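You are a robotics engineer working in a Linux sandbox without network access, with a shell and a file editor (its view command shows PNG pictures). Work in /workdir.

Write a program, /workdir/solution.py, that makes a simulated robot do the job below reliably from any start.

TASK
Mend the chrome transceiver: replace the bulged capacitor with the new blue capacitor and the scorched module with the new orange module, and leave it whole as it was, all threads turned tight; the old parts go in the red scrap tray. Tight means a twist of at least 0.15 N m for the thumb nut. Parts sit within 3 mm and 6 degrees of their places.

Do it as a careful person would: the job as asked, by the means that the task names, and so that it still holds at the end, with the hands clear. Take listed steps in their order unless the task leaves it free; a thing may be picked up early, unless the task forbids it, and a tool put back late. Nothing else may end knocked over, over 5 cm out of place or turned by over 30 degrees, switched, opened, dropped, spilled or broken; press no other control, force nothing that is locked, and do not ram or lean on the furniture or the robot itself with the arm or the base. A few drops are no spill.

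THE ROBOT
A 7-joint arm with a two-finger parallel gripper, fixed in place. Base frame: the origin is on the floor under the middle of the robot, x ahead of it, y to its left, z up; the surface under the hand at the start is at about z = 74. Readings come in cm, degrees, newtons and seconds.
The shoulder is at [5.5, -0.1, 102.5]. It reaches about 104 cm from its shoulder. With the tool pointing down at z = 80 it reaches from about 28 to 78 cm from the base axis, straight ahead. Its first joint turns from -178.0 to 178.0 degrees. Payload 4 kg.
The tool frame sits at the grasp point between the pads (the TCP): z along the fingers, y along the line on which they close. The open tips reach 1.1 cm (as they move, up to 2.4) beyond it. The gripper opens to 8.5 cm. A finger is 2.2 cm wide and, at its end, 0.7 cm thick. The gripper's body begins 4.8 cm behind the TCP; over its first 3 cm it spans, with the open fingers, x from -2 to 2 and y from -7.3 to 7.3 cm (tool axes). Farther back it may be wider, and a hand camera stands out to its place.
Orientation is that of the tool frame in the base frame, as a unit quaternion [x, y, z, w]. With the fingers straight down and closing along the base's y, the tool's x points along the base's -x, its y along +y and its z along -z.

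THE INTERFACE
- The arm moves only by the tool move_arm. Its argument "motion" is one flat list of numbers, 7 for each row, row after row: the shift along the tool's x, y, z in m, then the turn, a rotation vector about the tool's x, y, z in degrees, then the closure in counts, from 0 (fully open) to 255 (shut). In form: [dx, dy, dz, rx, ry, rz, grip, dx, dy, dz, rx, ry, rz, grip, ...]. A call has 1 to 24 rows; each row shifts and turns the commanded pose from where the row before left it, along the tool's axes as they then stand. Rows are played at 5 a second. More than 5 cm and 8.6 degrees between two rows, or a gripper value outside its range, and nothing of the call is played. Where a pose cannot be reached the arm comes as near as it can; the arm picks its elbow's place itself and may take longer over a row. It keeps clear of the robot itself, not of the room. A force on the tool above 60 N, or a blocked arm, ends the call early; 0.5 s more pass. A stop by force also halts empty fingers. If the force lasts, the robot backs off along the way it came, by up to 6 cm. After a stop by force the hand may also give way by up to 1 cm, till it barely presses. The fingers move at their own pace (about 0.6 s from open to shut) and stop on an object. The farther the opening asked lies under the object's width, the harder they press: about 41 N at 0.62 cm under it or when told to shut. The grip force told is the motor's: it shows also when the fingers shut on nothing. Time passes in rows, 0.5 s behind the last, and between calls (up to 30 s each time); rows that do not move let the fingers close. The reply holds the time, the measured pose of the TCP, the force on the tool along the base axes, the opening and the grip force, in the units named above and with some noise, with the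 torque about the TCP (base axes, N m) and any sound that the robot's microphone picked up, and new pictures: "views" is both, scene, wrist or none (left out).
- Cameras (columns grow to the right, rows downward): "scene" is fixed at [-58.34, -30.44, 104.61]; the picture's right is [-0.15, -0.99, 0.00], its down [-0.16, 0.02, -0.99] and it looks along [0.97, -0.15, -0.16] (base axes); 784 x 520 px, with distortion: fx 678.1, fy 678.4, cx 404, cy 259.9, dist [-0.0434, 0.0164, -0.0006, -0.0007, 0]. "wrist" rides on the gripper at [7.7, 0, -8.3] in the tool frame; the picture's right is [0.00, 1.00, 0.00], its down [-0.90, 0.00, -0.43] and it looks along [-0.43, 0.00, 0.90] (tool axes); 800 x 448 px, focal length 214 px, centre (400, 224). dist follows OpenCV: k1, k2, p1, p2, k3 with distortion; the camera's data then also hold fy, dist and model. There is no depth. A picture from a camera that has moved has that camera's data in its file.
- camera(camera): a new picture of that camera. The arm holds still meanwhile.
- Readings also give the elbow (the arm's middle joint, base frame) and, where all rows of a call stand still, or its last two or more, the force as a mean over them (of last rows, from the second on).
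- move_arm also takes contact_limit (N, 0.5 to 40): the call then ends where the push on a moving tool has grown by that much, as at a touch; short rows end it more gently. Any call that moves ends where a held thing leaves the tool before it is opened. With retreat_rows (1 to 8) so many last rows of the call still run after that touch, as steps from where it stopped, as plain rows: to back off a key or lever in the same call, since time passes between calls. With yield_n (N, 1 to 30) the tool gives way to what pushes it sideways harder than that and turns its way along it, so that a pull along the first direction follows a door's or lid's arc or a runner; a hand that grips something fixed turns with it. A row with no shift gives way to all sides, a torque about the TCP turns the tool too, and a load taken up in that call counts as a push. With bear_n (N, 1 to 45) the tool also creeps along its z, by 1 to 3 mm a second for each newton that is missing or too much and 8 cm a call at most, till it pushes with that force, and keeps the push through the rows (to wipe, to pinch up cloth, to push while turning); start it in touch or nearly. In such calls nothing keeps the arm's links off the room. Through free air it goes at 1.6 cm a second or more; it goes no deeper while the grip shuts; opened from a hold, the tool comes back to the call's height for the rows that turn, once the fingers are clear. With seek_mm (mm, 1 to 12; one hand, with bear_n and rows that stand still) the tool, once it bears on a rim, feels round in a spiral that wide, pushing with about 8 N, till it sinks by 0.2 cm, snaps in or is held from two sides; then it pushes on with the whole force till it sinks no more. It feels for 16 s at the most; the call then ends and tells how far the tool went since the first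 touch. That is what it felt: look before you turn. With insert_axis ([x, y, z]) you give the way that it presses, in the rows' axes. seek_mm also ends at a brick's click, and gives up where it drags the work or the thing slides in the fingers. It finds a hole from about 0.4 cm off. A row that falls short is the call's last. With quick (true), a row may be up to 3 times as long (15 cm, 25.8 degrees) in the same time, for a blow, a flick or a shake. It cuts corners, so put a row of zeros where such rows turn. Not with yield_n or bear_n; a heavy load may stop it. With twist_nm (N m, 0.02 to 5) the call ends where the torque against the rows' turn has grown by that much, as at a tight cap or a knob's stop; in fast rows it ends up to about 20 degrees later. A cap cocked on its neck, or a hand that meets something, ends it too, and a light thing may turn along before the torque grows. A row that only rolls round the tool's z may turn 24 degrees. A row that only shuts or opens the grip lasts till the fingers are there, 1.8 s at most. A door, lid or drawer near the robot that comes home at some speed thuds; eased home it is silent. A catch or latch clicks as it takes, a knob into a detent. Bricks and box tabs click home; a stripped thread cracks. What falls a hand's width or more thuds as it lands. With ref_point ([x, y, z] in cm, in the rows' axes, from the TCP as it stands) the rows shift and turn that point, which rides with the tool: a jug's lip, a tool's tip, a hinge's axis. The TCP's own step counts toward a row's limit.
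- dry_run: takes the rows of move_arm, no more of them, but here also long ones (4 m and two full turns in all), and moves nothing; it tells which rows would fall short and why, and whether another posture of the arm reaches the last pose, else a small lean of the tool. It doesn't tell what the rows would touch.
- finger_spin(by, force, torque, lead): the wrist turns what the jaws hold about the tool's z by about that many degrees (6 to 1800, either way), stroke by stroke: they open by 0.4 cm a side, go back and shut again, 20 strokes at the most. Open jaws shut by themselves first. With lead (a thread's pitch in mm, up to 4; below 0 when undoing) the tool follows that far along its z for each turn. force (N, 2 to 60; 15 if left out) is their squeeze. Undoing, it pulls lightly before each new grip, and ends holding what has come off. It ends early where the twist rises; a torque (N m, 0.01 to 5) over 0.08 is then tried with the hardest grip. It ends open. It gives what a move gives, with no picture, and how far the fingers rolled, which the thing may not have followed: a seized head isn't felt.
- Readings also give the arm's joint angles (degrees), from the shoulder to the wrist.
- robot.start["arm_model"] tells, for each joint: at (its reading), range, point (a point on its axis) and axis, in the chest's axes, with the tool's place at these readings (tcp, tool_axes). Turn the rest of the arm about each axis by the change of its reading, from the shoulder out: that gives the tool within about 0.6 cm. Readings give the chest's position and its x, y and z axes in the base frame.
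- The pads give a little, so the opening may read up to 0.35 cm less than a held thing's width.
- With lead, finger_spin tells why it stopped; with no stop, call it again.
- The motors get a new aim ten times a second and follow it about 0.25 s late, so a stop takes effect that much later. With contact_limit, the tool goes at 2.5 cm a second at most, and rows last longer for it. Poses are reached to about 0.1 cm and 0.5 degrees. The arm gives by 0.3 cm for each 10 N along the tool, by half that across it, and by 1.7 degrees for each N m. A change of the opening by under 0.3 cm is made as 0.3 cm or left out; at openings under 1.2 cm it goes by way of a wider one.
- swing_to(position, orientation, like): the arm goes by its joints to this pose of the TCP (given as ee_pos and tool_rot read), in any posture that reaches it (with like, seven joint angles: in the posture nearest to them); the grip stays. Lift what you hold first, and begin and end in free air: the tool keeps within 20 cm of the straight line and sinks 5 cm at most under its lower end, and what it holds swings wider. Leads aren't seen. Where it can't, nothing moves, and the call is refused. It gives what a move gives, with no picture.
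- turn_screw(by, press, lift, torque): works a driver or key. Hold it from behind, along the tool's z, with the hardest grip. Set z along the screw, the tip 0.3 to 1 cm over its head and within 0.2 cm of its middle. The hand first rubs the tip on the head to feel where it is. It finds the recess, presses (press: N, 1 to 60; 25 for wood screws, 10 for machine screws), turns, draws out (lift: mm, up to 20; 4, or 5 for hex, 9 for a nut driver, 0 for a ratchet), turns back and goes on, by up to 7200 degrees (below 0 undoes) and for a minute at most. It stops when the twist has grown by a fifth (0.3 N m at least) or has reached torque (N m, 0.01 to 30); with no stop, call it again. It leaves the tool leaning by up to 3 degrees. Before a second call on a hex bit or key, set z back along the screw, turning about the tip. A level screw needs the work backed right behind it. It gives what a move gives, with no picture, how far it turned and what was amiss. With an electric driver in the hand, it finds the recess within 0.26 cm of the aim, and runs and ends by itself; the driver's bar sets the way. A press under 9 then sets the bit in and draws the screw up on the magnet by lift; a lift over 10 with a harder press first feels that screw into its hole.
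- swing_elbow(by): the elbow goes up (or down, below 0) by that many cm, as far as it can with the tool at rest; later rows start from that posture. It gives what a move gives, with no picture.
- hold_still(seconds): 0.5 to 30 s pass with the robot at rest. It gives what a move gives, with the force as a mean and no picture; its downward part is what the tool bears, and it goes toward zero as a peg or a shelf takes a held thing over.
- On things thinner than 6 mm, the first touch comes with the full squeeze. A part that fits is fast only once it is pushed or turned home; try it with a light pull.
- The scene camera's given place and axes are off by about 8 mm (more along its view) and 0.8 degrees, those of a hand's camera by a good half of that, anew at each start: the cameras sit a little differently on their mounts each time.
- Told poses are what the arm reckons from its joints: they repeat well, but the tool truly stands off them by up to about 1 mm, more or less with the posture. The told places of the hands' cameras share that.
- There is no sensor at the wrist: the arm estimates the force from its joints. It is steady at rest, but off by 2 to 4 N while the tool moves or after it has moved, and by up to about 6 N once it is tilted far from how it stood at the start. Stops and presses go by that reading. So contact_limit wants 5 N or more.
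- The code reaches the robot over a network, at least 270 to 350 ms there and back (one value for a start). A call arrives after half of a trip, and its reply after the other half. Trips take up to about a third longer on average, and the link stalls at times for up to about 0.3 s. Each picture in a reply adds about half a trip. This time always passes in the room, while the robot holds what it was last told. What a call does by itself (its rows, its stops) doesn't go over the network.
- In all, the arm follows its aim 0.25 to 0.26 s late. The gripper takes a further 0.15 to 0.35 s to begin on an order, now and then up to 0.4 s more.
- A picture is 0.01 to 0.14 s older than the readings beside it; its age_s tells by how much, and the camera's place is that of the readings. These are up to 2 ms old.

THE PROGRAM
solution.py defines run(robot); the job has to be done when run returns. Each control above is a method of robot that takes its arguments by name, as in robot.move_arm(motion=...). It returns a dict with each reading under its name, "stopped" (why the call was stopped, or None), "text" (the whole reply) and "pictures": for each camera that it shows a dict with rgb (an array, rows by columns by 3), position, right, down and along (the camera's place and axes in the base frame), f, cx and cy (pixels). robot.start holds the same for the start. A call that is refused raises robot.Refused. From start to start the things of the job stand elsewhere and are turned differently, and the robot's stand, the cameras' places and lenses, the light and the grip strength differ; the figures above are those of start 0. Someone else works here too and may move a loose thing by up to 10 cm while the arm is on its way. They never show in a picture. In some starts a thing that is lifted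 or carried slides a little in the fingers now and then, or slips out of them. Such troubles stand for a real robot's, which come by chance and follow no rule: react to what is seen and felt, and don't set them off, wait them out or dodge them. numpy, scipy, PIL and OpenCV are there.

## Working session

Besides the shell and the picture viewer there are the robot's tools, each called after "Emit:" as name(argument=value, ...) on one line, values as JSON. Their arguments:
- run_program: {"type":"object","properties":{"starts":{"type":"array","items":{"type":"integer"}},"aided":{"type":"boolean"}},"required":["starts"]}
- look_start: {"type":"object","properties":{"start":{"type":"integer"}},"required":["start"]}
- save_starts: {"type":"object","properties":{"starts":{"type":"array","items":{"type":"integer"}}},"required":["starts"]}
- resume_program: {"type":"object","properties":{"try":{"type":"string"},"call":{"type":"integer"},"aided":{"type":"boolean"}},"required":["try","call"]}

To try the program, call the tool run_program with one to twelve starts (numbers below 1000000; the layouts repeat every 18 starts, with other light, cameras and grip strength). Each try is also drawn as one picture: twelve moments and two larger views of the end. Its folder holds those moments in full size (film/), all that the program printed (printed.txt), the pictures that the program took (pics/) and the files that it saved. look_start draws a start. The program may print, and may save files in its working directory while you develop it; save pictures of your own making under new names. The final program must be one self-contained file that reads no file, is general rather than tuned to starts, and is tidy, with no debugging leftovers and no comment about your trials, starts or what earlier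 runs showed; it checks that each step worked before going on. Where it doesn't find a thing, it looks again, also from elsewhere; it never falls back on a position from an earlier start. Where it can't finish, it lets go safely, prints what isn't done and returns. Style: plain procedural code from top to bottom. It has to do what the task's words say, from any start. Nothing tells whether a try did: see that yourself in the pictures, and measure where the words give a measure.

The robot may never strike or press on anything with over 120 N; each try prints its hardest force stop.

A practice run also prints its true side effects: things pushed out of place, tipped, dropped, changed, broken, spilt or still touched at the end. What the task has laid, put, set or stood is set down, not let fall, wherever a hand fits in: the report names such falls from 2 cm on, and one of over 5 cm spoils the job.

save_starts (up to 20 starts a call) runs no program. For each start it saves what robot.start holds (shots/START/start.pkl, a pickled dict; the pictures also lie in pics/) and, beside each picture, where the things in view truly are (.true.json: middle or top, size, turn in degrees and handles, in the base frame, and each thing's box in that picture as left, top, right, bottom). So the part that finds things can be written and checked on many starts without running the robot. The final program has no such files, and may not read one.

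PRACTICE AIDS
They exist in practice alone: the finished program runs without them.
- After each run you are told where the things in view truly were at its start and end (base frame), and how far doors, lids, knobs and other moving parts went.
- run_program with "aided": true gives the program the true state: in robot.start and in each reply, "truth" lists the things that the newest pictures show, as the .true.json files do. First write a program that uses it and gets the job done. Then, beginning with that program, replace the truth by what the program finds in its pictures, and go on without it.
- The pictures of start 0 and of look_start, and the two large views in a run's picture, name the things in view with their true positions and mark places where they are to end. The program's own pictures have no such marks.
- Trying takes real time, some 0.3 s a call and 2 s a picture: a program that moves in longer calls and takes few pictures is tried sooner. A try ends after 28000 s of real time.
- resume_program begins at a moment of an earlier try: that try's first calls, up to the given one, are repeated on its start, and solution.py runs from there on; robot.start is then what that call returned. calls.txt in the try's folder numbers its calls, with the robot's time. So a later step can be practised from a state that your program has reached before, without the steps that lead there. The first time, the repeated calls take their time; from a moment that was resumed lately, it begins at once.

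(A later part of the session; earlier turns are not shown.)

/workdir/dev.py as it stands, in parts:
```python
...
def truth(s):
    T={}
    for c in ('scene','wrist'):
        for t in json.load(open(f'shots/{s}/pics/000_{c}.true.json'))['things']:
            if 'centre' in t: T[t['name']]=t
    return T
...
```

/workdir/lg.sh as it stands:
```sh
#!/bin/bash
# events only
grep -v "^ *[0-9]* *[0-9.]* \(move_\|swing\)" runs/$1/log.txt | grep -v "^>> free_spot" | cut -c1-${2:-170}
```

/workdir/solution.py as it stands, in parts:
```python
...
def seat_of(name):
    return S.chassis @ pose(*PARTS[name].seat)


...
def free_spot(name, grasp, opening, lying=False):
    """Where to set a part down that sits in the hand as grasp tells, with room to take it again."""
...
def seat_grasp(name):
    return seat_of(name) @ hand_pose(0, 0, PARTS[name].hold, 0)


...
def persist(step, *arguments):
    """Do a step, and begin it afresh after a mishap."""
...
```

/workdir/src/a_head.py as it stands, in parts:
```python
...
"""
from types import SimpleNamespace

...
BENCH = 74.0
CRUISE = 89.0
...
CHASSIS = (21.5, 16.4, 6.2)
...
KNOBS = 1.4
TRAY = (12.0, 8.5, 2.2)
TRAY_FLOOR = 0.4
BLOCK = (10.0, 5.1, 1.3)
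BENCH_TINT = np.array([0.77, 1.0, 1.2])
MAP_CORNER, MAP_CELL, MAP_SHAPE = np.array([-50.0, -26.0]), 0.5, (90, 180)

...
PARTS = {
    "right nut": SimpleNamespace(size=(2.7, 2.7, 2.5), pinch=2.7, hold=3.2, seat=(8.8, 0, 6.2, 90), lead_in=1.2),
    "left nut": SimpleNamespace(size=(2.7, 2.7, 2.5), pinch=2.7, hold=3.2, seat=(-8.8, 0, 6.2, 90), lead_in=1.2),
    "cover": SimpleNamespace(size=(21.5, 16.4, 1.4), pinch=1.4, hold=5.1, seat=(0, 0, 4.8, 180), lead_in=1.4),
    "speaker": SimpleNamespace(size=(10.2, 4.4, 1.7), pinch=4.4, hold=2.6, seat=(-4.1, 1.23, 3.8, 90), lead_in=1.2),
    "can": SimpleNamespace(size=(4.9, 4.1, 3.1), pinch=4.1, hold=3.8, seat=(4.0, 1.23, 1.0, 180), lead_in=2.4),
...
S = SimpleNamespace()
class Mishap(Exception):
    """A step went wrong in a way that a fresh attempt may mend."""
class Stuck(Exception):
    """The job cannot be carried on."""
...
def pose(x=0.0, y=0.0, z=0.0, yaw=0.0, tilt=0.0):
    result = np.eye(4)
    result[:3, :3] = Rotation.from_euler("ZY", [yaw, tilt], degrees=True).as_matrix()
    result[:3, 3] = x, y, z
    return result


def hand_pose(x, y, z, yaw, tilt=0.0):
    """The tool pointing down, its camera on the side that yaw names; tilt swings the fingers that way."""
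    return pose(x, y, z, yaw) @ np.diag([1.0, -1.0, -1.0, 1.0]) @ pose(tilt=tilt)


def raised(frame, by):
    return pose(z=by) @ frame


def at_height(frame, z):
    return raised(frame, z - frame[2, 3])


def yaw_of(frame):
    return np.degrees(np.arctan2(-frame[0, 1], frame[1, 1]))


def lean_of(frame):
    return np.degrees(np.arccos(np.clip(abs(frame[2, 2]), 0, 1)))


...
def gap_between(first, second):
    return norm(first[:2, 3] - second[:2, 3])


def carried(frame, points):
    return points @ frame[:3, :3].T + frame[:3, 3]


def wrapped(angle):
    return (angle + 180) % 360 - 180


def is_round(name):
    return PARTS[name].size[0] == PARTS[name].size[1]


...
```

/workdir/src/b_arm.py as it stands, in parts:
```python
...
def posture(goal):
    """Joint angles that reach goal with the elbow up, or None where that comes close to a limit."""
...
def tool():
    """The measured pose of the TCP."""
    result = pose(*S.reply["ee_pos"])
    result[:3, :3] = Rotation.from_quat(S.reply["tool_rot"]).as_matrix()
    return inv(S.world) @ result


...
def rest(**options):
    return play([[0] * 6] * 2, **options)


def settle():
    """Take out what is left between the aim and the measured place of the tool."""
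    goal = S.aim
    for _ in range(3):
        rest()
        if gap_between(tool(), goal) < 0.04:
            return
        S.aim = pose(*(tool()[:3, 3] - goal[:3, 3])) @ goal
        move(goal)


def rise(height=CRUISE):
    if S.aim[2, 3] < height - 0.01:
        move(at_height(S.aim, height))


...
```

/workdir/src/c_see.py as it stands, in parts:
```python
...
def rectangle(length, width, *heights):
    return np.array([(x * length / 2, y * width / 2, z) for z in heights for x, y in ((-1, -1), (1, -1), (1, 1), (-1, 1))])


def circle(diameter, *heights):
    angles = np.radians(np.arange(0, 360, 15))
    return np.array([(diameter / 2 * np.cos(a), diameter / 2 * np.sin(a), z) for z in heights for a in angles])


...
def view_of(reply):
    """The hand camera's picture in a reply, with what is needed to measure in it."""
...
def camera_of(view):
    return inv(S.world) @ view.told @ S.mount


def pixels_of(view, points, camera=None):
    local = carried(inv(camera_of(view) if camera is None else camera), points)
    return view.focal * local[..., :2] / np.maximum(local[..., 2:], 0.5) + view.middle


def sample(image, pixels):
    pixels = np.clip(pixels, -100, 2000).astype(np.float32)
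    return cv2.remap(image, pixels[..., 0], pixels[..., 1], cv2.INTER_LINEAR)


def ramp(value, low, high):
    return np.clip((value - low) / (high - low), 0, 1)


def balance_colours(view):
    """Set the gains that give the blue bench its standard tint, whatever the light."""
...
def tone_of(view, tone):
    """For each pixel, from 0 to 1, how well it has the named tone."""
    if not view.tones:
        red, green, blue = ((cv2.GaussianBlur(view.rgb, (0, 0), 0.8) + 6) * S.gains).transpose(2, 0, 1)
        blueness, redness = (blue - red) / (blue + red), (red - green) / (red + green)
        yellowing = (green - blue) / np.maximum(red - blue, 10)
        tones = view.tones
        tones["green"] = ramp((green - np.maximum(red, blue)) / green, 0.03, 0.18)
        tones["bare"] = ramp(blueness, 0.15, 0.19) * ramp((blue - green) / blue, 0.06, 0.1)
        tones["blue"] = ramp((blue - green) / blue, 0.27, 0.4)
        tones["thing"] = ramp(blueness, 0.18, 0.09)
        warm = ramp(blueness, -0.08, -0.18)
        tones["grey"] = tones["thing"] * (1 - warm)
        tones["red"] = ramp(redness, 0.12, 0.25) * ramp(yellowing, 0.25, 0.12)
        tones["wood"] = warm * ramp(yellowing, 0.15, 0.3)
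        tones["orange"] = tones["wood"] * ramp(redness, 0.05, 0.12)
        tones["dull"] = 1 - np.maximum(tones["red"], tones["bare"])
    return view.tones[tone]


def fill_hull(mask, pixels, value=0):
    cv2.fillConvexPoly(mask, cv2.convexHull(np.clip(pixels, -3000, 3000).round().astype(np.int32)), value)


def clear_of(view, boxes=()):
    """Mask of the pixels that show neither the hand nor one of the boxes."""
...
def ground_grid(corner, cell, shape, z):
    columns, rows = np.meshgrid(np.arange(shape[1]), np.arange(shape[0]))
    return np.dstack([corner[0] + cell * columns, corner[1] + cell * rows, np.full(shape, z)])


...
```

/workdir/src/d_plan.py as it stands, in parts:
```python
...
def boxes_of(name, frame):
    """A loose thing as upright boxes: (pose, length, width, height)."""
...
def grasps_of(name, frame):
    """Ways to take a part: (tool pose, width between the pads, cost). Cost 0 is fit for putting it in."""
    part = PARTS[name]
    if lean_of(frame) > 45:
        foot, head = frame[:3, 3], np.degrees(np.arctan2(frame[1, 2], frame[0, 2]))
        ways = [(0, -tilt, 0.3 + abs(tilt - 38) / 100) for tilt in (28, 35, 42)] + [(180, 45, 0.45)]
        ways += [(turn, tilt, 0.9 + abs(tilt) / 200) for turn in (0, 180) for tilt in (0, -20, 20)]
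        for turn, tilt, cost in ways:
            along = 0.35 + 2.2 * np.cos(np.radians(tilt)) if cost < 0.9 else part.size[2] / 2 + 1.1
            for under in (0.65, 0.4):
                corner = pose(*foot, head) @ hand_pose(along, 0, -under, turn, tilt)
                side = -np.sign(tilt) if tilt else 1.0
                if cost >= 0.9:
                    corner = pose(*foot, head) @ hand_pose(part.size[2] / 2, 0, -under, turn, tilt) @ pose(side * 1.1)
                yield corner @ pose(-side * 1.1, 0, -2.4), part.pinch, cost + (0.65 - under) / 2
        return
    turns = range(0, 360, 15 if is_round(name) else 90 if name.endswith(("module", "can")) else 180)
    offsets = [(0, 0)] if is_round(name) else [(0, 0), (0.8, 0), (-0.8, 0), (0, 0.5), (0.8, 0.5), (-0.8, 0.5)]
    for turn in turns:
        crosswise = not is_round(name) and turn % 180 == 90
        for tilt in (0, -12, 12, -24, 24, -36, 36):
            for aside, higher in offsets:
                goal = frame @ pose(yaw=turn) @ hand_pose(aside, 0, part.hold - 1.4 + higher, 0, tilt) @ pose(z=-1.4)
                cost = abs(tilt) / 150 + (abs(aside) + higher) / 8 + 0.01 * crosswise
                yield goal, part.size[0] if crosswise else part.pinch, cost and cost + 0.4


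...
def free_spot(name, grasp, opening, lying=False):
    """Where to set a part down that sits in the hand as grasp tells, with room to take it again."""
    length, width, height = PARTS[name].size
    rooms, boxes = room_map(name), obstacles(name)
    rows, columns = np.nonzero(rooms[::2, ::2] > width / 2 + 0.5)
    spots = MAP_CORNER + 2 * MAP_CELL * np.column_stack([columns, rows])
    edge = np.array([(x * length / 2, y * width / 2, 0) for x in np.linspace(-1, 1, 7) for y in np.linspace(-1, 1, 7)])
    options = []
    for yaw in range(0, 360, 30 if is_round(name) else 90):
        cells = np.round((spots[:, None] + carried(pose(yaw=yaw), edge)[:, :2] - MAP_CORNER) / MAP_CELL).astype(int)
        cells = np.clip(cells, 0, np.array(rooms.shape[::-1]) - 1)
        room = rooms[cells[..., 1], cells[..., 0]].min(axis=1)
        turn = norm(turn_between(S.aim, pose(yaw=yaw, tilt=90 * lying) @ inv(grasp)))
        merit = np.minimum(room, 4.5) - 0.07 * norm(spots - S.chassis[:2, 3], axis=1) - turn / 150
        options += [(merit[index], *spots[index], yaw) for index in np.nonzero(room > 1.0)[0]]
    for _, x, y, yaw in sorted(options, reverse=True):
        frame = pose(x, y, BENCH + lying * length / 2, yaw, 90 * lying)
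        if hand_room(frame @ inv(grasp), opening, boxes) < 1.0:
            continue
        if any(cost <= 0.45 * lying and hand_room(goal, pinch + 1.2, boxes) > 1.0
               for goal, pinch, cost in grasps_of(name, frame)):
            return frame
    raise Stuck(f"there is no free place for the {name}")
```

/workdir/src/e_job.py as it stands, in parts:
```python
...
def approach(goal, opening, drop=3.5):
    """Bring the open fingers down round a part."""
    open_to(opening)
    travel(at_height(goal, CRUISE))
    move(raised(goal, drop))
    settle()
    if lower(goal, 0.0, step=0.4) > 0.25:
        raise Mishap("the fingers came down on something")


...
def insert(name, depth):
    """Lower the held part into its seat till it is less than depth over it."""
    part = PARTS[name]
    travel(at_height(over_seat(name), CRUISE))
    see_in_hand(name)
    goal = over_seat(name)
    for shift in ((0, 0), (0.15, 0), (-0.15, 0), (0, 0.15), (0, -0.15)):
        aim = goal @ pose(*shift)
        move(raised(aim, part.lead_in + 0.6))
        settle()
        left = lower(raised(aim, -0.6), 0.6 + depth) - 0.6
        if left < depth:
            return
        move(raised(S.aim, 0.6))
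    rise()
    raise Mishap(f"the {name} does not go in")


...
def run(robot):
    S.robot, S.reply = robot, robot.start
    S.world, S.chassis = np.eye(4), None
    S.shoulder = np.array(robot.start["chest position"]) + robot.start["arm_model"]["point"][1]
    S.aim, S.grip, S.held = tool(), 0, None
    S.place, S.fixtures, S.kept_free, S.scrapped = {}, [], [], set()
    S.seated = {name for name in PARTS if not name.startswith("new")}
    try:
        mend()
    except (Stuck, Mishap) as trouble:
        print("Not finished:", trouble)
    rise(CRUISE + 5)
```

```bash
cd /workdir; python - <<'E'
s=open('src/c_see.py').read()
s=s.replace('''        tones["grey"] = tones["thing"] * (1 - warm)
        tones["red"] = ramp(redness, 0.12, 0.25) * ramp(yellowing, 0.25, 0.12)
        tones["wood"] = warm * ramp(yellowing, 0.15, 0.3)
        tones["orange"] = tones["wood"] * ramp(redness, 0.05, 0.12)
''','''        tones["grey"] = tones["thing"] * (1 - warm) * (1 - tones["green"])
        tones["red"] = ramp(redness, 0.12, 0.25) * ramp(yellowing, 0.25, 0.12)
        tones["wood"] = warm * ramp(yellowing, 0.15, 0.3)
        tones["orange"] = tones["wood"] * np.maximum(ramp(redness, 0.1, 0.16), ramp(yellowing, 0.57, 0.5))
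''')
open('src/c_see.py','w').write(s)
s=open('src/b_arm.py').read()
a=s.index('def settle():'); b=s.index('def rise(')
s=s[:a]+s[b:]
open('src/b_arm.py','w').write(s)
s=open('src/e_job.py').read()
s=s.replace('    settle()\n    if lower','    if lower').replace('        settle()\n','')
open('src/e_job.py','w').write(s)
s=open('src/a_head.py').read()
s=s.replace('''MAP_CORNER, MAP_CELL, MAP_SHAPE = np.array([-50.0, -26.0]), 0.5, (90, 180)''','''MAP_CORNER, MAP_CELL, MAP_SHAPE = np.array([-44.0, -28.0]), 0.5, (84, 176)
SURVEY_SPOTS = ((22, -4), (0, -6), (-22, -4))
BEHIND = 13.0''')
open('src/a_head.py','w').write(s)
s=open('src/d_plan.py').read()
s=s.replace('S.back','BEHIND')
open('src/d_plan.py','w').write(s)
E
cat > src/c_find.py <<'E'
# ---------------------------------------------------------------- finding things

def snap():
    return view_of(rest(views="wrist"))


def look(x, y, height, yaw=90):
    """Bring the camera over a spot of the bench, or as near as the arm gets, and take a picture."""
    spot = np.array([x, min(y, BEHIND - 7)])
    inward = carried(inv(S.world), S.shoulder)[:2] - spot
    for back in (0, 2, -2, 4, -4, 7, -7, 10, -10, 15, -15, 20, 25):
        for tilt in (6, 14):
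            camera = hand_pose(*(spot + back * inward / norm(inward)), BENCH + height, yaw, tilt)
            goal = camera @ pose(-7.7, 0, 8.3)
            if posture(goal) is not None:
                travel(at_height(goal, max(goal[2, 3], CRUISE)))
                return snap()
    raise Mishap("a place was out of reach")


def spot_cover(view):
    return search(view, "cover", pose(*camera_of(view)[:2, 3], BENCH + 4.8), 50, range(0, 180, 6))


def look_round():
    """Views from over the place where the hand is, then from either side of it."""
    x, y = S.aim[:2, 3] - S.shoulder[:2]
    for aside in (0, 25, -25):
        heading = np.degrees(np.arctan2(y, x)) + aside
        for turn in (0, 60, -60):
            reach = np.clip(np.hypot(x, y), 40, 48)
            travel(pose(*S.shoulder[:2], 0, heading) @ hand_pose(reach, 0, BENCH + 32, turn))
            yield snap()


def find_transceiver():
    """Lay the work frame on the transceiver, and learn from its cover how the camera sits on the hand."""
    for view in chain([snap()], look_round()):
        balance_colours(view)
        score, frame = spot_cover(view)
        if score > 0.58:
            break
    else:
        raise Stuck("the transceiver is nowhere to be seen")
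    for _ in range(2):
        frame = S.world @ frame
        away = frame[:2, 1] @ (frame[:2, 3] - S.shoulder[:2]) > 0
        S.world = at_height(frame, 0) @ pose(yaw=0 if away else 180)
        S.aim = tool()
        view = look(0, 0, 30)
        balance_colours(view)
        score, frame = search(view, "cover", pose(z=BENCH + 4.8), 14, range(-30, 31, 2))
    views = [view, look(0, -1, 32, 20), look(0, -1, 32, 160), look(14, -2, 27), look(-14, -2, 27)]
    frame, share = fit_outline(views, "cover", frame, (12, 8, 4, 2, 2), calibrate=True)
    if score < 0.55 or share < 0.45:
        S.world, S.mount = np.eye(4), np.eye(4)
        S.aim = tool()
        raise Mishap("the transceiver could not be made out")
    S.chassis = at_height(frame, BENCH)


def find_chassis():
    """Measure where the transceiver stands now, by its cover or by its open rim."""
    kind, level = ("cover", 4.8) if "cover" in S.seated else ("chassis", 0.0)
    for aside, height in ((0, 28), (0, 28), (6, 36), (-6, 36), (0, 28)):
        view = look(S.chassis[0, 3] + aside, S.chassis[1, 3], height)
        score, frame = search(view, kind, raised(S.chassis, level), 13, range(-30, 31, 2))
        if score > 0.4:
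            frame, share = fit_outline([view], kind, frame, (8, 4, 2))
            moved = gap_between(frame, S.chassis)
            S.chassis = at_height(frame, BENCH)
            if share > 0.45 and moved < 2:
                return view
    raise Mishap("the transceiver could not be made out")


def middle_of(name, frame):
    return carried(frame, np.array([0, 0, (TRAY if name == "tray" else PARTS[name].size)[2] / 2]))


def hiding(name):
    """The known things that could be taken for the named one."""
    boxes = [(S.chassis, *CHASSIS), (S.chassis @ pose(0, -KNOBS), *CHASSIS[:2], 4.5)]
    if "cover" in S.seated:
        boxes.append((S.chassis, CHASSIS[0] - 1, 3.0, 9.2))
    for other, frame in S.place.items():
        if other not in (name, "tray"):
            boxes += boxes_of(other, frame)
    return boxes


def sight(view, name, spot, radius):
    """The best match of a loose thing within radius of a spot: (score, kind of looks, pose)."""
    level = BENCH + TRAY_FLOOR * name.startswith("old")
    ways = [(name, pose(*spot, level), [0] if name != "tray" and is_round(name) else range(0, 180, 5))]
    if name == "new capacitor":
        ways.append(("lying capacitor", pose(*spot, level + 0.9, 0, 90) @ pose(z=-1.2), range(0, 180, 10)))
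    matches = [(*search(view, kind, frame, radius, yaws, hiding(name)), kind) for kind, frame, yaws in ways]
    score, frame, kind = max(matches, key=lambda match: match[0] + 0.25 * (match[2] != name))
    return score, kind, frame


def head_first(name, frame):
    """Turn a lying capacitor's pose so that its z runs to the head, the end that is not blue."""
    middle, votes = middle_of(name, frame), 0.0
    yaw = yaw_of(frame) % 180
    for side in (1, -1):
        view = look(*(middle + side * 15 * frame[:3, 2])[:2], 24, (yaw + 90) % 180)
        end = middle + side * 1.1 * frame[:3, 2]
        face = pixels_of(view, end + np.concatenate([circle(d, 0) for d in (0.3, 0.7, 1.1)]) @ frame[:3, :3].T)[None]
        towards = camera_of(view)[:3, 3] - end
        weight = max(side * frame[:3, 2] @ towards / norm(towards), 0) * sample(clear_of(view, hiding(name)), face).mean()
        votes += side * weight * (0.5 - sample(tone_of(view, "blue"), face).mean())
    return frame if votes > 0 else pose(*middle, 180) @ pose(*-middle) @ frame


def measure(name, spot):
    """Take two close views of a thing near a spot. Gives its pose, or None where it is not there."""
    height = 30 if name == "cover" else 24
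    first = look(spot[0] - 5, spot[1], height)
    score, kind, frame = sight(first, name, spot, 12)
    if score < 0.4:
        return None
    spot = middle_of(name, frame)[:2]
    second = look(spot[0] + 5, spot[1], height)
    if norm(camera_of(first)[:2, 3] - spot) > 8:
        first = look(spot[0] - 5, spot[1], height)
    score, kind, frame = max((sight(view, name, spot, 2) for view in (first, second)), key=lambda match: match[0])
    views, boxes = [first, second], hiding(name)
    lifted, share = fit_outline(views, kind, frame, (7, 4, 2), boxes, rise_by=2)
    if lifted[2, 3] - frame[2, 3] < 0.3:
        lifted, share = fit_outline(views, kind, at_height(lifted, frame[2, 3]), (3, 2), boxes)
    return lifted if score > 0.5 and share > 0.5 else None


def guesses(name):
    """Spots where a thing may be: where it was last, then what wide views of the bench suggest."""
    if name in S.place:
        spot = middle_of(name, S.place[name])[:2]
        yield spot
        yield spot - (0, 6)
    for x, y in SURVEY_SPOTS:
        score, _, frame = sight(look(x, y, 36), name, (x, y), 24)
        if score > 0.35:
            yield middle_of(name, frame)[:2]


def locate(name):
    """Find a loose thing afresh."""
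    for spot in guesses(name):
        frame = measure(name, spot)
        if frame is None:
            continue
        if lean_of(frame) > 45:
            frame = head_first(name, frame)
        elif name in S.place and abs(wrapped(yaw_of(frame) - yaw_of(S.place[name]))) > 90:
            frame = frame @ pose(yaw=180)
        S.place[name] = frame
        return
    raise Mishap(f"the {name} is nowhere to be seen")


def survey():
    """Find the tray, the new parts and the wooden blocks, and map the bare bench."""
    views = [look(x, y, 36) for x, y in SURVEY_SPOTS]
    loose = ("tray", "new module", "new capacitor")
    for name in loose:
        score, _, frame = max((sight(view, name, spot, 24) for view, spot in zip(views, SURVEY_SPOTS)),
                              key=lambda match: match[0])
        if score > 0.35:
            S.place[name] = frame
    S.fixtures = []
    for view, spot in zip(views, SURVEY_SPOTS):
        for _ in range(2):
            boxes = hiding("block") + S.fixtures
            score, frame = search(view, "block", pose(*spot, BENCH), 22, range(0, 180, 6), boxes)
            if score > 0.6:
                S.fixtures.append((fit_outline(views, "block", frame, boxes=boxes)[0], *BLOCK))
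    bare = np.zeros(MAP_SHAPE, np.uint8)
    for view in views:
        pixels = pixels_of(view, ground_grid(MAP_CORNER, MAP_CELL, MAP_SHAPE, BENCH))
        bare |= sample(tone_of(view, "bare") * clear_of(view, hiding("tray")), pixels) > 0.5
    for name in loose:
        if name in S.place:
            for frame, length, width, _ in boxes_of(name, S.place[name]):
                corners = carried(frame, rectangle(length + 1.5, width + 1.5, 0))
                fill_hull(bare, (corners[:, :2] - MAP_CORNER) / MAP_CELL, 1)
    S.bare = cv2.morphologyEx(cv2.medianBlur(bare, 3), cv2.MORPH_OPEN, np.ones((7, 7)))
    for name in loose[:2]:
        locate(name)


E
cat > src/y_dev.py <<'E'
# ---- dev: truth logging and stand-ins
import pickle, time
TN={'right nut':'thumb nut','left nut':'thumb nut','cover':'chrome cover','speaker':'loudspeaker','can':'screening can','old capacitor':'bulged capacitor','new capacitor':'blue capacitor','old module':'scorched module','new module':'orange module','tray':'red scrap tray','chassis':'transceiver chassis'}
LOG=open('log.txt','w',buffering=1)
def log(*a): print(*a,file=LOG)
def show(F): return '%.2f %.2f %.2f yaw %.1f'%(*F[:3,3],yaw_of(F))
TRUTH=[None]; SHOTS=[]; TAG=['']
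def truth_of(name,near):
    c=[(norm(carried(inv(S.world),np.array(t['centre']))-near),t) for t in TRUTH[0] or [] if t['name']==TN[name] and 'centre' in t]
    if not c: return None,None
    t=min(c,key=lambda a:a[0])[1]
    return carried(inv(S.world),np.array(t['centre'])),t
def versus(name,F):
    m=carried(F,np.array([0,-0.71,3.7])) if name=='chassis' else carried(F,np.array([0,0,2.9])) if name=='cover' else middle_of(name,F)
    c,t=truth_of(name,m)
    if c is None: return 'no truth'
    return 'err %.2f %.2f %.2f dyaw %.1f tilt %s/%.0f'%(*(m-c),(yaw_of(S.world@F)-t['yaw']+45)%90-45,t['tilt'],lean_of(F))
_snap=snap
def snap():
    v=_snap(); TRUTH[0]=S.reply.get('truth')
    import inspect
    tag='/'.join([f.function for f in inspect.stack()[1:6] if f.function not in('g','look','persist','<genexpr>','<listcomp>')][:3])
    SHOTS.append(dict(tag=tag,name=TAG[0],tool=tool(),world=S.world,truth=TRUTH[0],width=S.reply['width'],time=S.reply['time_s'],call=S.robot.n,pic={k:v for k,v in S.reply['pictures']['wrist'].items() if k!='rgb'},
        state={k:(dict(x) if isinstance(x,dict) else set(x) if isinstance(x,set) else x) for k,x in vars(S).items() if k not in('robot','reply','bare')}))
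    pickle.dump(SHOTS,open('shots.pkl','wb'))
    if hasattr(S,'bare'): np.save('bare.npy',S.bare)
    return v
_sight,_search,_fit=sight,search,fit_outline
def search(view,name,*a,**k):
    r=_search(view,name,*a,**k); log('      search',name,'%.2f'%r[0],show(r[1])); return r
def fit_outline(views,name,*a,**k):
    r=_fit(views,name,*a,**k); log('      fit',name,'%.2f'%r[1],show(r[0])); return r
_locate,_fc=locate,find_chassis
def locate(name):
    TAG[0]=name; old=S.place.get(name); _locate(name); F=S.place[name]
    log('   locate',name,show(F),'moved %.1f'%(-1 if old is None else norm(middle_of(name,F)-middle_of(name,old))),versus(name,F))
def find_chassis():
    old=S.chassis; v=_fc(); log('   chassis',show(S.chassis),'moved %.2f'%gap_between(old,S.chassis),versus('chassis',S.chassis)); return v
def hand_log(name,when):
    TAG[0]=name; snap(); F=tool()@S.grasp
    m=carried(F,np.array([0,0,2.9])) if name=='cover' else middle_of(name,F); c,t=truth_of(name,m)
    if c is None: log('   inhand',when,name,'not seen'); return np.zeros(3)
    d=tool()[:3,:3].T@(c-m); log('   inhand',when,name,np.round(d,2),'tilt %s/%.0f'%(t['tilt'],lean_of(F)),'dyaw %.1f'%((yaw_of(S.world@F)-t['yaw']+45)%90-45),'w',S.reply['width']); return d
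def see_in_hand(name):
    d=hand_log(name,'hover')
    if norm(d)>0.25: S.grasp=pose(*d)@S.grasp
_travel=travel
def travel(goal):
    if S.held and S.lifted!=id(S.grasp): rise(); hand_log(S.held,'lifted'); S.lifted=id(S.grasp)
    _travel(goal)
S.lifted=None
E
python - <<'E'
s=open('/workdir/src/a_head.py').read()
s=s.replace('from types import','from itertools import chain\nfrom types import')
open('/workdir/src/a_head.py','w').write(s)
s=open('/workdir/src/e_job.py').read()
s=s.replace('''    S.world, S.chassis = np.eye(4), None
''','''    S.world, S.chassis, S.mount, S.gains = np.eye(4), None, np.eye(4), np.ones(3, np.float32)
''')
s=s.replace('''        if left < depth:
            return
''','''        if left < -0.5:
            rise()
            raise Mishap(f"the seat of the {name} is not where it was")
        if left < depth:
            return
''')
open('/workdir/src/e_job.py','w').write(s)
s=open('/workdir/src/d_plan.py').read()
s=s.replace('''                yield corner @ pose(-side * 1.1, 0, -2.4), part.pinch, cost + (0.65 - under) / 2
        return
''','''                yield corner @ pose(-side * 1.1, 0, -2.4), part.pinch, cost + (0.65 - under) / 2
        for turn in (90, -90):
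            for under in (0.5, 0.2, -0.1, -0.3):
                yield pose(*foot, head) @ hand_pose(part.size[2] / 2, 0, 2.4 - under, turn), part.size[2] - 0.1, 1.4 - under / 2
        return
''')
s=s.replace('merit = np.minimum(room, 4.5) - 0.07','merit = np.minimum(room, 3.0) - 0.05')
open('/workdir/src/d_plan.py','w').write(s)
E
cat > build.sh <<'E'
#!/bin/bash
cd /workdir/src
if [ "$1" = final ]; then cat a_head.py b_arm.py c_see.py c_find.py d_plan.py e_job.py > ../solution.py
else (cat a_head.py b_arm.py c_see.py c_find.py d_plan.py e_job.py; echo; cat y_dev.py z_tail.py) > ../solution.py; fi
python -m pyflakes ../solution.py 2>/dev/null | grep -v redefinition; python -c "compile(open('../solution.py').read(),'s','exec')"
E
chmod +x build.sh; ./build.sh; python - <<'E'
import os; os.chdir('/workdir')
import dev
for n,t in dev.truth(0).items(): print(n,{k:v for k,v in t.items() if k in('centre','size','yaw','tilt')})
E
```

```text
chrome cover {'centre': [35.9, -43.0, 81.0], 'size': [21.5, 16.4, 4.4], 'yaw': -135.0, 'tilt': 0}
blue capacitor {'centre': [13.0, -44.6, 74.9], 'size': [1.8, 1.8, 2.4], 'yaw': 133.0, 'tilt': 90}
orange module {'centre': [26.3, -52.7, 75.2], 'size': [3.0, 2.0, 2.4], 'yaw': 77.0, 'tilt': 0}
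thumb nut {'centre': [29.7, -49.2, 81.4], 'size': [2.7, 2.7, 2.5], 'yaw': -135.0, 'tilt': 0}
red scrap tray {'centre': [18.7, -59.4, 75.1], 'size': [12.0, 8.5, 2.2], 'yaw': 58.0, 'tilt': 0}
transceiver chassis {'centre': [35.5, -42.5, 77.7], 'size': [21.0, 17.7, 7.4], 'yaw': -135.0, 'tilt': 0}
short bubble sheet {'centre': [6.9, -68.4, 74.2]}
```

```bash
cd /workdir; sed -i 's/np.array(\[0,0,2.9\])/np.array([0,0,2.2])/g' src/y_dev.py; ./build.sh; cat >> solution.py <<'E'

def mend():
    persist(find_transceiver); log('mount',S.mount[:3,3],S.gains)
    persist(survey); log([show(f[0]) for f in S.fixtures])
    cover_grasp = inv(seat_grasp("cover")) @ seat_of("cover")
    S.kept_free = [(free_spot("cover", cover_grasp, 2.4), *PARTS["cover"].size)]; log(show(S.kept_free[0][0]))
    persist(stand_up, "new capacitor"); find_chassis()
E
```

```text
(no output)
```

Emit:
run_program(starts=[3,6,13], aided=true)

```text
start 3: the program ran to its end; ended at 247 s after 93 calls; force stops 0; side effects: none; picture: runs/016_start3/film.png
truly, at the start (base frame, cm): chrome cover middle [43.0, -50.1, 81.0], turned -135.0 degrees; blue capacitor middle [55.6, -37.7, 74.9], turned -105.0 degrees; orange module middle [18.8, -52.2, 75.2], turned -111.0 degrees; thumb nut middle [49.2, -43.9, 81.4], turned -135.0 degrees; thumb nut middle [36.8, -56.3, 81.4], turned -135.0 degrees
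truly, at the end (base frame, cm): chrome cover middle [43.0, -50.1, 81.0], turned -135.0 degrees; blue capacitor middle [29.1, -42.8, 75.2], turned 32.0 degrees; orange module middle [18.8, -52.2, 75.2], turned -111.0 degrees; thumb nut middle [49.2, -43.9, 81.4], turned -135.0 degrees; thumb nut middle [36.8, -56.3, 81.4], turned -135.0 degrees; red scrap tray top [31.0, -68.5, 74.4], turned -135.0 degrees; transceiver chassis middle [42.5, -49.6, 77.7], turned -135.0 degrees; red scrap tray middle [31.0, -68.5, 75.1], turned -135.0 degrees; transceiver leaflet middle [57.1, -73.0, 87.3], turned -131.0 degrees; short bubble sheet middle [14.0, -75.5, 74.2], its own corners [[10.5, -62.1, 74.2], [0.6, -72.0, 74.2], [17.5, -89.0, 74.2], [27.4, -79.1, 74.2]], 100% lying open
a place was out of reach: trying again
the fingers did not get the new capacitor: trying again
sim 247.1 real 197 cpu 15

start 6: the program ran to its end; ended at 273 s after 94 calls; force stops 0; side effects: none; picture: runs/016_start6/film.png
truly, at the start (base frame, cm): chrome cover middle [43.0, -43.0, 81.0], turned -135.0 degrees; blue capacitor middle [21.0, -51.6, 75.4], turned 123.0 degrees; orange module middle [25.1, -44.1, 75.2], turned -66.0 degrees; thumb nut middle [49.2, -36.8, 81.4], turned -135.0 degrees; thumb nut middle [36.8, -49.2, 81.4], turned -135.0 degrees; red scrap tray top [31.3, -59.1, 74.4], turned -136.0 degrees; red scrap tray middle [31.3, -59.1, 75.1], turned -136.0 degrees; short bubble sheet middle [14.0, -68.4, 74.2], its own corners [[10.5, -55.0, 74.2], [0.6, -64.9, 74.2], [17.5, -81.9, 74.2], [27.4, -72.0, 74.2]], 100% lying open; transceiver chassis middle [42.5, -42.5, 77.7], turned -135.0 degrees
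truly, at the end (base frame, cm): chrome cover middle [43.0, -43.0, 81.0], turned -135.0 degrees; blue capacitor middle [21.0, -51.6, 75.4], turned 123.0 degrees; orange module middle [25.1, -44.1, 75.2], turned -66.0 degrees; thumb nut middle [49.2, -36.8, 81.4], turned -135.0 degrees; thumb nut middle [36.8, -49.2, 81.4], turned -135.0 degrees; red scrap tray top [31.3, -59.1, 74.4], turned -136.0 degrees
the arm met something on its way: trying again
the arm met something on its way: trying again
the arm met something on its way: trying again
the arm met something on its way: trying again
the arm met something on its way: trying again
the arm met something on its way: trying again
Not finished: could not survey 
sim 273.3 real 224 cpu 40

start 13: the program ran to its end; ended at 170 s after 68 calls; force stops 0; side effects: none; picture: runs/016_start13/film.png
truly, at the start (base frame, cm): chrome cover middle [35.9, -43.0, 81.0], turned -135.0 degrees; blue capacitor middle [10.0, -57.6, 74.9], turned 8.0 degrees; orange module middle [6.8, -50.4, 75.2], turned -122.0 degrees; thumb nut middle [42.1, -36.8, 81.4], turned -135.0 degrees; thumb nut middle [29.7, -49.2, 81.4], turned -135.0 degrees; red scrap tray top [23.9, -61.4, 74.4], turned -135.0 degrees; short bubble sheet middle [6.9, -68.4, 74.2], its own corners [[3.4, -55.0, 74.2], [-6.5, -64.9, 74.2], [10.5, -81.9, 74.2], [20.4, -72.0, 74.2]], 100% lying open
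truly, at the end (base frame, cm): chrome cover middle [35.9, -43.0, 81.0], turned -135.0 degrees; blue capacitor middle [53.6, -12.9, 75.2], turned 42.0 degrees; orange module middle [6.8, -50.4, 75.2], turned -122.0 degrees; thumb nut middle [42.1, -36.8, 81.4], turned -135.0 degrees; thumb nut middle [29.7, -49.2, 81.5], turned -85.0 degrees; red scrap tray top [23.9, -61.4, 74.4], turned -135.0 degrees; transceiver chassis middle [35.5, -42.5, 77.7], turned -135.0 degrees; red scrap tray middle [23.9, -61.4, 75.1], turned -135.0 degrees; transceiver leaflet middle [47.1, -68.6, 87.3], turned -126.0 degrees; short bubble sheet middle [6.9, -68.4, 74.2], its own corners [[3.4, -55.0, 74.2], [-6.5, -64.9, 74.2], [10.5, -81.9, 74.2], [20.4, -72.0, 74.2]], 100% lying open
a place was out of reach: trying again
sim 170.1 real 161 cpu 12
```

```bash
cd /workdir; for s in 3 13; do ./lg.sh 016_start$s 130; echo; done; head -60 runs/016_start6/log.txt | cut -c1-200
```

```text
      search cover 0.47 66.07 29.79 78.80 yaw 60.0
      search cover 0.59 43.45 -46.91 78.80 yaw 132.0
      search cover 0.58 0.38 0.00 78.80 yaw 2.0
      search cover 0.58 0.00 0.38 78.80 yaw 2.0
      search cover 0.78 -2.35 2.58 78.80 yaw 90.0
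      search cover 0.85 -0.38 0.00 78.80 yaw -0.0
      search cover 0.84 0.00 0.00 78.80 yaw -0.0
      fit cover 0.70 0.38 0.02 78.80 yaw 0.8
mount [ 0.2023553  -0.26721868  0.23179231] [0.9082162 1.        1.1141539]
      search tray 0.92 21.80 4.78 74.00 yaw -0.0
      search tray 0.92 21.65 4.62 74.00 yaw -0.0
      search tray 0.00 -35.48 -27.69 74.00 yaw 115.0
      search new module 0.76 19.20 -15.40 74.00 yaw 20.0
      search new module 0.67 19.20 -15.40 74.00 yaw 20.0
      search new module 0.46 -35.50 -27.70 74.00 yaw 100.0
      search new capacitor 0.44 3.00 -22.40 74.00 yaw -0.0
      search lying capacitor 0.40 -2.30 -25.10 74.90 yaw 40.0
      search new capacitor 0.45 -22.20 -19.80 74.00 yaw -0.0
      search lying capacitor 0.88 -18.40 -0.90 74.90 yaw 30.0
      search new capacitor 0.55 -41.30 -22.90 74.00 yaw -0.0
      search lying capacitor 0.73 -18.50 -0.90 74.90 yaw 30.0
      search block 0.91 20.44 -8.68 74.00 yaw -0.0
      fit block 0.99 20.54 -8.76 74.00 yaw 0.9
      search block 0.26 21.22 12.06 74.00 yaw 30.0
      search block 0.33 -21.83 -26.74 74.00 yaw 174.0
      search block 0.33 -21.83 -26.74 74.00 yaw 174.0
      search block 0.40 -34.16 -25.98 74.00 yaw 168.0
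      search block 0.40 -34.16 -25.98 74.00 yaw 168.0
      search tray 0.90 21.65 4.82 74.00 yaw -0.0
      search tray 0.90 21.65 4.82 74.00 yaw -0.0
      search tray 0.92 21.85 4.82 74.00 yaw -0.0
      fit tray 0.84 21.80 4.89 73.35 yaw 0.7
      fit tray 0.84 21.81 4.78 74.00 yaw 0.6
   locate tray 21.81 4.78 74.00 yaw 0.6 moved 0.2 err 0.04 -0.13 -0.00 dyaw -0.4 tilt 0/0
      search new module 0.78 19.20 -15.30 74.00 yaw 20.0
      search new module 0.78 19.20 -15.30 74.00 yaw 20.0
      search new module 0.79 19.10 -15.30 74.00 yaw 20.0
      fit new module 0.65 19.16 -15.32 73.95 yaw 24.7
      fit new module 0.66 19.16 -15.32 74.00 yaw 24.7
   locate new module 19.16 -15.32 74.00 yaw 24.7 moved 0.1 err -0.06 -0.03 -0.00 dyaw -0.3 tilt 0/0
['20.54 -8.76 74.00 yaw 0.9']
-30.00 0.00 74.00 yaw 90.0
>> stand_up new capacitor
      search new capacitor 0.03 -18.16 -0.90 74.00 yaw -0.0
      search lying capacitor 0.74 -18.46 -0.90 74.90 yaw 30.0
      search new capacitor 0.03 -18.22 -1.00 74.00 yaw -0.0
      search lying capacitor 0.75 -18.52 -0.90 74.90 yaw 30.0
      search new capacitor 0.04 -16.52 0.50 74.00 yaw -0.0
      search lying capacitor 0.88 -18.52 -0.90 74.90 yaw 30.0
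      fit lying capacitor 0.80 -18.49 -0.87 74.92 yaw 30.9
      fit lying capacitor 0.81 -18.49 -0.87 74.90 yaw 30.6
   locate new capacitor -16.43 0.35 74.90 yaw -149.4 moved 0.1 err -0.13 -0.11 -0.00 dyaw -0.4 tilt 90/90
>> take_up new capacitor
      search new capacitor 0.03 -18.66 -0.36 74.00 yaw -0.0
      search lying capacitor 0.74 -18.46 -0.86 74.90 yaw 30.0
      search new capacitor 0.03 -18.22 -0.96 74.00 yaw -0.0
      search lying capacitor 0.74 -18.52 -0.86 74.90 yaw 30.0
      search new capacitor 0.03 -15.82 0.14 74.00 yaw -0.0
      search lying capacitor 0.87 -18.62 -0.66 74.90 yaw 20.0
      fit lying capacitor 0.88 -18.48 -0.84 74.86 yaw 30.4
      fit lying capacitor 0.88 -18.48 -0.85 74.90 yaw 30.6
   locate new capacitor -16.41 0.38 74.90 yaw -149.4 moved 0.0 err -0.12 -0.08 -0.00 dyaw -0.4 tilt 90/90
!! take_up the fingers did not get the new capacitor
!! stand_up the fingers did not get the new capacitor
>> stand_up new capacitor
      search new capacitor 0.01 -21.34 4.06 74.00 yaw -0.0
      search lying capacitor 0.82 -21.94 4.56 74.90 yaw 70.0
      search new capacitor 0.01 -21.63 4.99 74.00 yaw -0.0
      search lying capacitor 0.82 -21.93 4.59 74.90 yaw 70.0
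      search new capacitor 0.02 -20.83 6.49 74.00 yaw -0.0
      search lying capacitor 0.81 -21.93 4.59 74.90 yaw 70.0
      fit lying capacitor 0.83 -21.91 4.54 74.81 yaw 75.8
      fit lying capacitor 0.82 -21.91 4.53 74.90 yaw 75.7
   locate new capacitor -21.31 6.86 74.90 yaw -104.3 moved 7.2 err -0.01 -0.23 -0.00 dyaw -1.3 tilt 90/90
>> take_up new capacitor
      search new capacitor 0.42 -14.41 14.70 74.00 yaw -0.0
      search lying capacitor 0.77 -22.11 4.60 74.90 yaw 70.0
      search new capacitor 0.01 -21.70 6.42 74.00 yaw -0.0
      search lying capacitor 0.77 -22.10 4.62 74.90 yaw 70.0
      search new capacitor 0.01 -21.00 6.42 74.00 yaw -0.0
      search lying capacitor 0.81 -21.90 4.52 74.90 yaw 70.0
      fit lying capacitor 0.88 -21.90 4.52 74.78 yaw 76.6
      fit lying capacitor 0.91 -21.90 4.52 74.90 yaw 76.6
   locate new capacitor -21.34 6.85 74.90 yaw -103.4 moved 0.0 err -0.02 -0.24 -0.00 dyaw -0.4 tilt 90/90
>> park new capacitor
   inhand lifted new capacitor [-0.15  0.11  0.22] tilt 90/90 dyaw 0.6 w 1.76
   inhand hover new capacitor [-0.21  0.    0.12] tilt 10/0 dyaw 12.0 w 1.76
      search new capacitor 0.69 5.30 -14.90 74.00 yaw -0.0
      search lying capacitor 0.17 -8.20 -26.20 74.90 yaw 170.0
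      search new capacitor 0.69 5.30 -14.90 74.00 yaw -0.0
      search lying capacitor 0.03 5.10 -16.50 74.90 yaw 110.0
      search new capacitor 0.86 5.30 -14.90 74.00 yaw -0.0
      search lying capacitor 0.17 5.90 -16.00 74.90 yaw 110.0
      fit new capacitor 1.00 5.28 -14.87 74.03 yaw 6.3
      fit new capacitor 1.00 5.28 -14.87 74.00 yaw 12.9
   locate new capacitor 5.28 -14.87 74.00 yaw -167.1 moved 0.3 err 0.00 0.02 -0.00 dyaw 24.9 tilt 0/0
      search cover 0.87 0.38 0.02 78.80 yaw 0.8
      fit cover 0.86 0.40 -0.01 78.80 yaw 0.8
   chassis 0.40 -0.01 74.00 yaw 0.8 moved 0.03 err 0.04 -0.02 -0.00 dyaw -0.2 tilt 0/0

      search cover 0.59 31.84 -45.00 78.80 yaw 132.0
      search cover 0.55 1.13 -1.88 78.80 yaw 2.0
      search cover 0.56 0.38 0.00 78.80 yaw -0.0
      search cover 0.87 -2.28 -2.69 78.80 yaw 90.0
      search cover 0.86 0.38 0.00 78.80 yaw 2.0
      search cover 0.85 0.00 0.00 78.80 yaw -2.0
      fit cover 0.70 -0.12 0.25 78.80 yaw -1.1
mount [-0.19015591  0.08523287 -0.1163041 ] [0.95064324 1.         1.0466928 ]
      search tray 0.87 21.39 4.17 74.00 yaw -0.0
      search tray 0.92 21.24 4.21 74.00 yaw -0.0
      search tray 0.00 -35.68 -24.63 74.00 yaw 160.0
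      search new module 0.67 25.40 -15.60 74.00 yaw 15.0
      search new module 0.55 -23.60 -28.60 74.00 yaw 100.0
      search new module 0.35 -38.40 -19.30 74.00 yaw 155.0
      search new capacitor 0.45 -0.50 -20.40 74.00 yaw -0.0
      search lying capacitor 0.79 29.50 -9.10 74.90 yaw 140.0
      search new capacitor 0.46 -14.40 -21.70 74.00 yaw -0.0
      search lying capacitor 0.17 -14.10 -25.20 74.90 yaw 90.0
      search new capacitor 0.45 -41.90 -18.50 74.00 yaw -0.0
      search lying capacitor 0.31 -29.20 -26.70 74.90 yaw 70.0
      search block 0.84 19.66 -9.14 74.00 yaw -0.0
      fit block 0.99 19.72 -9.19 74.00 yaw -1.1
      search block 0.48 21.69 12.84 74.00 yaw -0.0
      search block 0.31 -21.98 -27.05 74.00 yaw 18.0
      search block 0.31 -21.98 -27.05 74.00 yaw 18.0
      search block 0.43 -33.38 -24.27 74.00 yaw 90.0
      search block 0.43 -33.38 -24.27 74.00 yaw 90.0
      search tray 0.86 21.45 4.42 74.00 yaw -0.0
      search tray 0.86 21.45 4.42 74.00 yaw -0.0
      search tray 0.89 21.45 4.21 74.00 yaw -0.0
      fit tray 0.83 21.46 4.38 73.35 yaw -1.2
      fit tray 0.82 21.46 4.27 74.00 yaw -1.2
   locate tray 21.46 4.27 74.00 yaw -1.2 moved 0.2 err -0.04 -0.05 -0.00 dyaw -0.2 tilt 0/0
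      search new module 0.78 25.50 -15.60 74.00 yaw 10.0
      search new module 0.78 25.50 -15.60 74.00 yaw 10.0
      search new module 0.68 25.40 -15.60 74.00 yaw 15.0
      fit new module 0.90 25.45 -15.60 73.90 yaw 11.1
      fit new module 0.93 25.44 -15.60 74.00 yaw 11.1
   locate new module 25.44 -15.60 74.00 yaw 11.1 moved 0.0 err -0.03 0.03 -0.00 dyaw -0.9 tilt 0/0
['19.72 -9.19 74.00 yaw -1.1']
-22.00 0.00 74.00 yaw 90.0
>> stand_up new capacitor
      search new capacitor 0.38 30.68 -12.33 74.00 yaw -0.0
      search lying capacitor 0.82 29.48 -9.23 74.90 yaw 140.0
      search new capacitor 0.01 27.06 -7.96 74.00 yaw -0.0
      search lying capacitor 0.78 29.36 -9.16 74.90 yaw 140.0
      search new capacitor 0.02 29.06 -9.16 74.00 yaw -0.0
      search lying capacitor 0.67 29.36 -9.26 74.90 yaw 130.0
      fit lying capacitor 0.88 29.56 -9.15 74.76 yaw 141.9
      fit lying capacitor 0.85 29.55 -9.15 74.90 yaw 142.1
   locate new capacitor 27.66 -7.67 74.90 yaw -37.9 moved 0.1 err 0.18 -0.09 -0.00 dyaw 0.1 tilt 90/90
>> take_up new capacitor
      search new capacitor 0.37 30.71 -12.41 74.00 yaw -0.0
      search lying capacitor 0.83 29.51 -9.21 74.90 yaw 140.0
      search new capacitor 0.01 30.59 -6.44 74.00 yaw -0.0
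      search lying capacitor 0.79 29.39 -9.24 74.90 yaw 140.0
      search new capacitor 0.02 29.59 -9.04 74.00 yaw -0.0
      search lying capacitor 0.67 29.39 -9.34 74.90 yaw 130.0
      fit lying capacitor 0.86 29.56 -9.16 74.83 yaw 142.1
      fit lying capacitor 0.85 29.56 -9.17 74.90 yaw 142.2
   locate new capacitor 27.66 -7.69 74.90 yaw -37.8 moved 0.0 err 0.18 -0.10 -0.00 dyaw 0.2 tilt 90/90
>> park new capacitor
   inhand lifted new capacitor [-0.17  0.08  0.07] tilt 90/90 dyaw -2.8 w 1.81
   inhand hover new capacitor [-0.17  0.07  0.09] tilt 0/0 dyaw 3.8 w 1.81
      search new capacitor 0.90 -34.10 -7.90 74.00 yaw -0.0
      search lying capacitor 0.04 -34.10 -9.50 74.90 yaw 110.0
      search new capacitor 0.90 -34.10 -7.90 74.00 yaw -0.0
      search lying capacitor 0.04 -34.20 -9.50 74.90 yaw 110.0
      search new capacitor 0.73 -34.10 -7.90 74.00 yaw -0.0
      search lying capacitor 0.24 -35.40 -7.90 74.90 yaw -0.0
      fit new capacitor 1.00 -34.09 -7.94 73.98 yaw 6.3
      fit new capacitor 1.00 -34.09 -7.94 74.00 yaw 11.9
   locate new capacitor -34.09 -7.94 74.00 yaw 11.9 moved 0.1 err -0.07 0.07 -0.00 dyaw 15.9 tilt 0/0
      search cover 0.87 -0.12 0.25 78.80 yaw -1.1
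      fit cover 0.86 -0.14 0.22 78.80 yaw -1.1
   chassis -0.14 0.22 74.00 yaw -1.1 moved 0.03 err -0.00 -0.01 -0.00 dyaw -0.1 tilt 0/0

   1    1.1 move_  13.09 -44.04 102.41 y 180 l  0 w8.51 F[0 0 0] q3=1 {'views': 'wrist'} 
      search cover 0.80 41.81 -44.13 78.80 yaw 48.0
   2    8.1 swing   0.01  -6.75  94.90 y  90 l  6 w8.51 F[ 1 -1  0] q3=0  
   3    9.3 move_   0.02  -6.75  94.92 y  90 l  6 w8.51 F[ 1 -1  0] q3=0 {'views': 'wrist'} 
      search cover 0.77 -2.63 0.38 78.80 yaw -4.0
   4   11.2 swing  -0.02  -6.81  94.90 y  90 l  6 w8.51 F[ 1  0 -1] q3=1  
   5   12.4 move_  -0.02  -6.80  94.91 y  90 l  6 w8.51 F[ 1  0 -1] q3=1 {'views': 'wrist'} 
      search cover 0.75 0.38 0.00 78.80 yaw -0.0
   6   18.0 swing  -6.43  -3.33  96.89 y  20 l  6 w8.51 F[ 0  2 -1] q3=0  
   7   19.2 move_  -6.41  -3.33  96.90 y  20 l  6 w8.51 F[ 0  3 -1] q3=0 {'views': 'wrist'} 
   8   28.7 swing   6.40  -3.38  96.95 y 160 l  6 w8.51 F[2 2 0] q3=-1  
   9   29.9 move_   6.40  -3.38  96.91 y 160 l  6 w8.51 F[2 2 0] q3=-1 {'views': 'wrist'} 
  10   34.3 swing  13.95  -8.83  91.93 y  90 l  6 w8.51 F[ 1  2 -1] q3=0  
  11   35.5 move_  13.96  -8.82  91.92 y  90 l  6 w8.51 F[ 1  2 -1] q3=0 {'views': 'wrist'} 
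  12   38.6 swing -14.03  -8.80  91.97 y  90 l  6 w8.51 F[-1  2 -1] q3=1  
  13   39.8 move_ -14.00  -8.79  91.94 y  90 l  6 w8.51 F[-1  2 -1] q3=1 {'views': 'wrist'} 
      fit cover 0.61 1.16 -0.14 78.80 yaw 1.1
mount [ 0.83212726  0.22049105 -0.09076767] [0.92145026 1.         1.0412068 ]
  14   43.7 swing  22.01 -10.83 100.98 y  90 l  6 w8.51 F[1 1 0] q3=1  
  15   44.9 move_  21.97 -10.82 100.95 y  90 l  6 w8.51 F[1 1 0] q3=1 {'views': 'wrist'} 
  16   47.5 swing   0.03 -12.80 100.97 y  90 l  6 w8.51 F[ 1  1 -1] q3=-2  
  17   48.8 move_   0.07 -12.77 100.96 y  90 l  6 w8.51 F[ 1  1 -1] q3=-2 {'views': 'wrist'} 
  18   51.4 swing -21.99 -10.76 100.96 y  90 l  6 w8.51 F[1 3 0] q3=0  
  19   52.6 move_ -21.99 -10.76 100.97 y  90 l  6 w8.51 F[1 2 0] q3=0 {'views': 'wrist'} 
      search tray 0.92 20.77 3.15 74.00 yaw -0.0
      search tray 0.94 20.63 3.19 74.00 yaw -0.0
      search tray 0.00 -34.87 -27.90 74.00 yaw -0.0
      search new module 0.37 1.40 -20.20 74.00 yaw 155.0
      search new module 0.31 -13.10 -21.50 74.00 yaw 155.0
      search new module 0.42 -34.50 -28.00 74.00 yaw 80.0
      search new capacitor 0.44 14.50 -10.80 74.00 yaw -0.0
      search lying capacitor 0.53 24.00 -9.70 74.90 yaw 160.0
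      search new capacitor 0.49 -10.90 -20.20 74.00 yaw -0.0
      search lying capacitor 0.75 21.90 -9.30 74.90 yaw -0.0
      search new capacitor 0.50 -40.60 -20.40 74.00 yaw -0.0
      search lying capacitor 0.31 -27.00 -27.10 74.90 yaw 70.0
      search block 0.86 21.22 -8.83 74.00 yaw -0.0
      fit block 0.95 21.33 -8.84 74.00 yaw 1.2
      search block 0.22 21.69 11.59 74.00 yaw 30.0
      search block 0.38 -19.33 -24.09 74.00 yaw -0.0
      search block 0.38 -19.33 -24.09 74.00 yaw -0.0
      search block 0.40 -33.38 -25.98 74.00 yaw 168.0
      search block 0.40 -33.38 -25.98 74.00 yaw 168.0
  20   61.6 swing  15.69  -3.58  88.97 y  90 l  6 w8.51 F[1 1 0] q3=0  
  21   62.8 move_  15.64  -3.58  88.98 y  90 l  6 w8.51 F[1 1 0] q3=0 {'views': 'wrist'} 
      search tray 0.87 20.83 3.40 74.00 yaw -0.0
  22   64.7 swing  25.89  -3.41  88.95 y  90 l  6 w8.51 F[1 1 0] q3=0  
  23   65.9 move_  25.84  -3.39  88.99 y  90 l  6 w8.51 F[0 1 0] q3=0 {'views': 'wrist'} 
      search tray 0.87 20.83 3.19 74.00 yaw -0.0
      search tray 0.92 20.83 3.19 74.00 yaw -0.0
      fit tray 0.77 20.70 3.26 73.61 yaw 0.4
      fit tray 0.84 20.77 3.21 74.00 yaw 0.5
   locate tray 20.77 3.21 74.00 yaw 0.5 moved 0.1 err 0.16 -0.06 -0.00 dyaw 0.5 tilt 0/0
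  24   72.5 swing -39.53 -34.79  89.04 y  90 l  6 w8.51 F[2 2 1] q3=0  
  25   73.7 move_ -39.52 -34.76  89.02 y  90 l  6 w8.51 F[2 2 1] q3=0 {'views': 'wrist'} 
      search new module 0.48 -38.70 -39.20 74.00 yaw 10.0
  26   75.9 swing -35.46 -43.15  89.03 y  89 l  6 w8.51 F[1 2 0] q3=0  STOP the wrist leant on something, up to 47 N stopped: the arm was blocked; the commanded pose is now the measured one
  27   82.4 swing  22.03 -10.77 100.96 y  90 l  6 w8.51 F[ 0  2 -1] q3=1   the wrist leant on something, up to 9 N
  28   83.7 move_  22.00 -10.74 100.97 y  90 l  6 w8.51 F[ 0  2 -1] q3=1 {'views': 'wrist'} 
  29   86.2 swing  -0.07 -12.81 100.94 y  90 l  6 w8.51 F[1 0 0] q3=-1  
```

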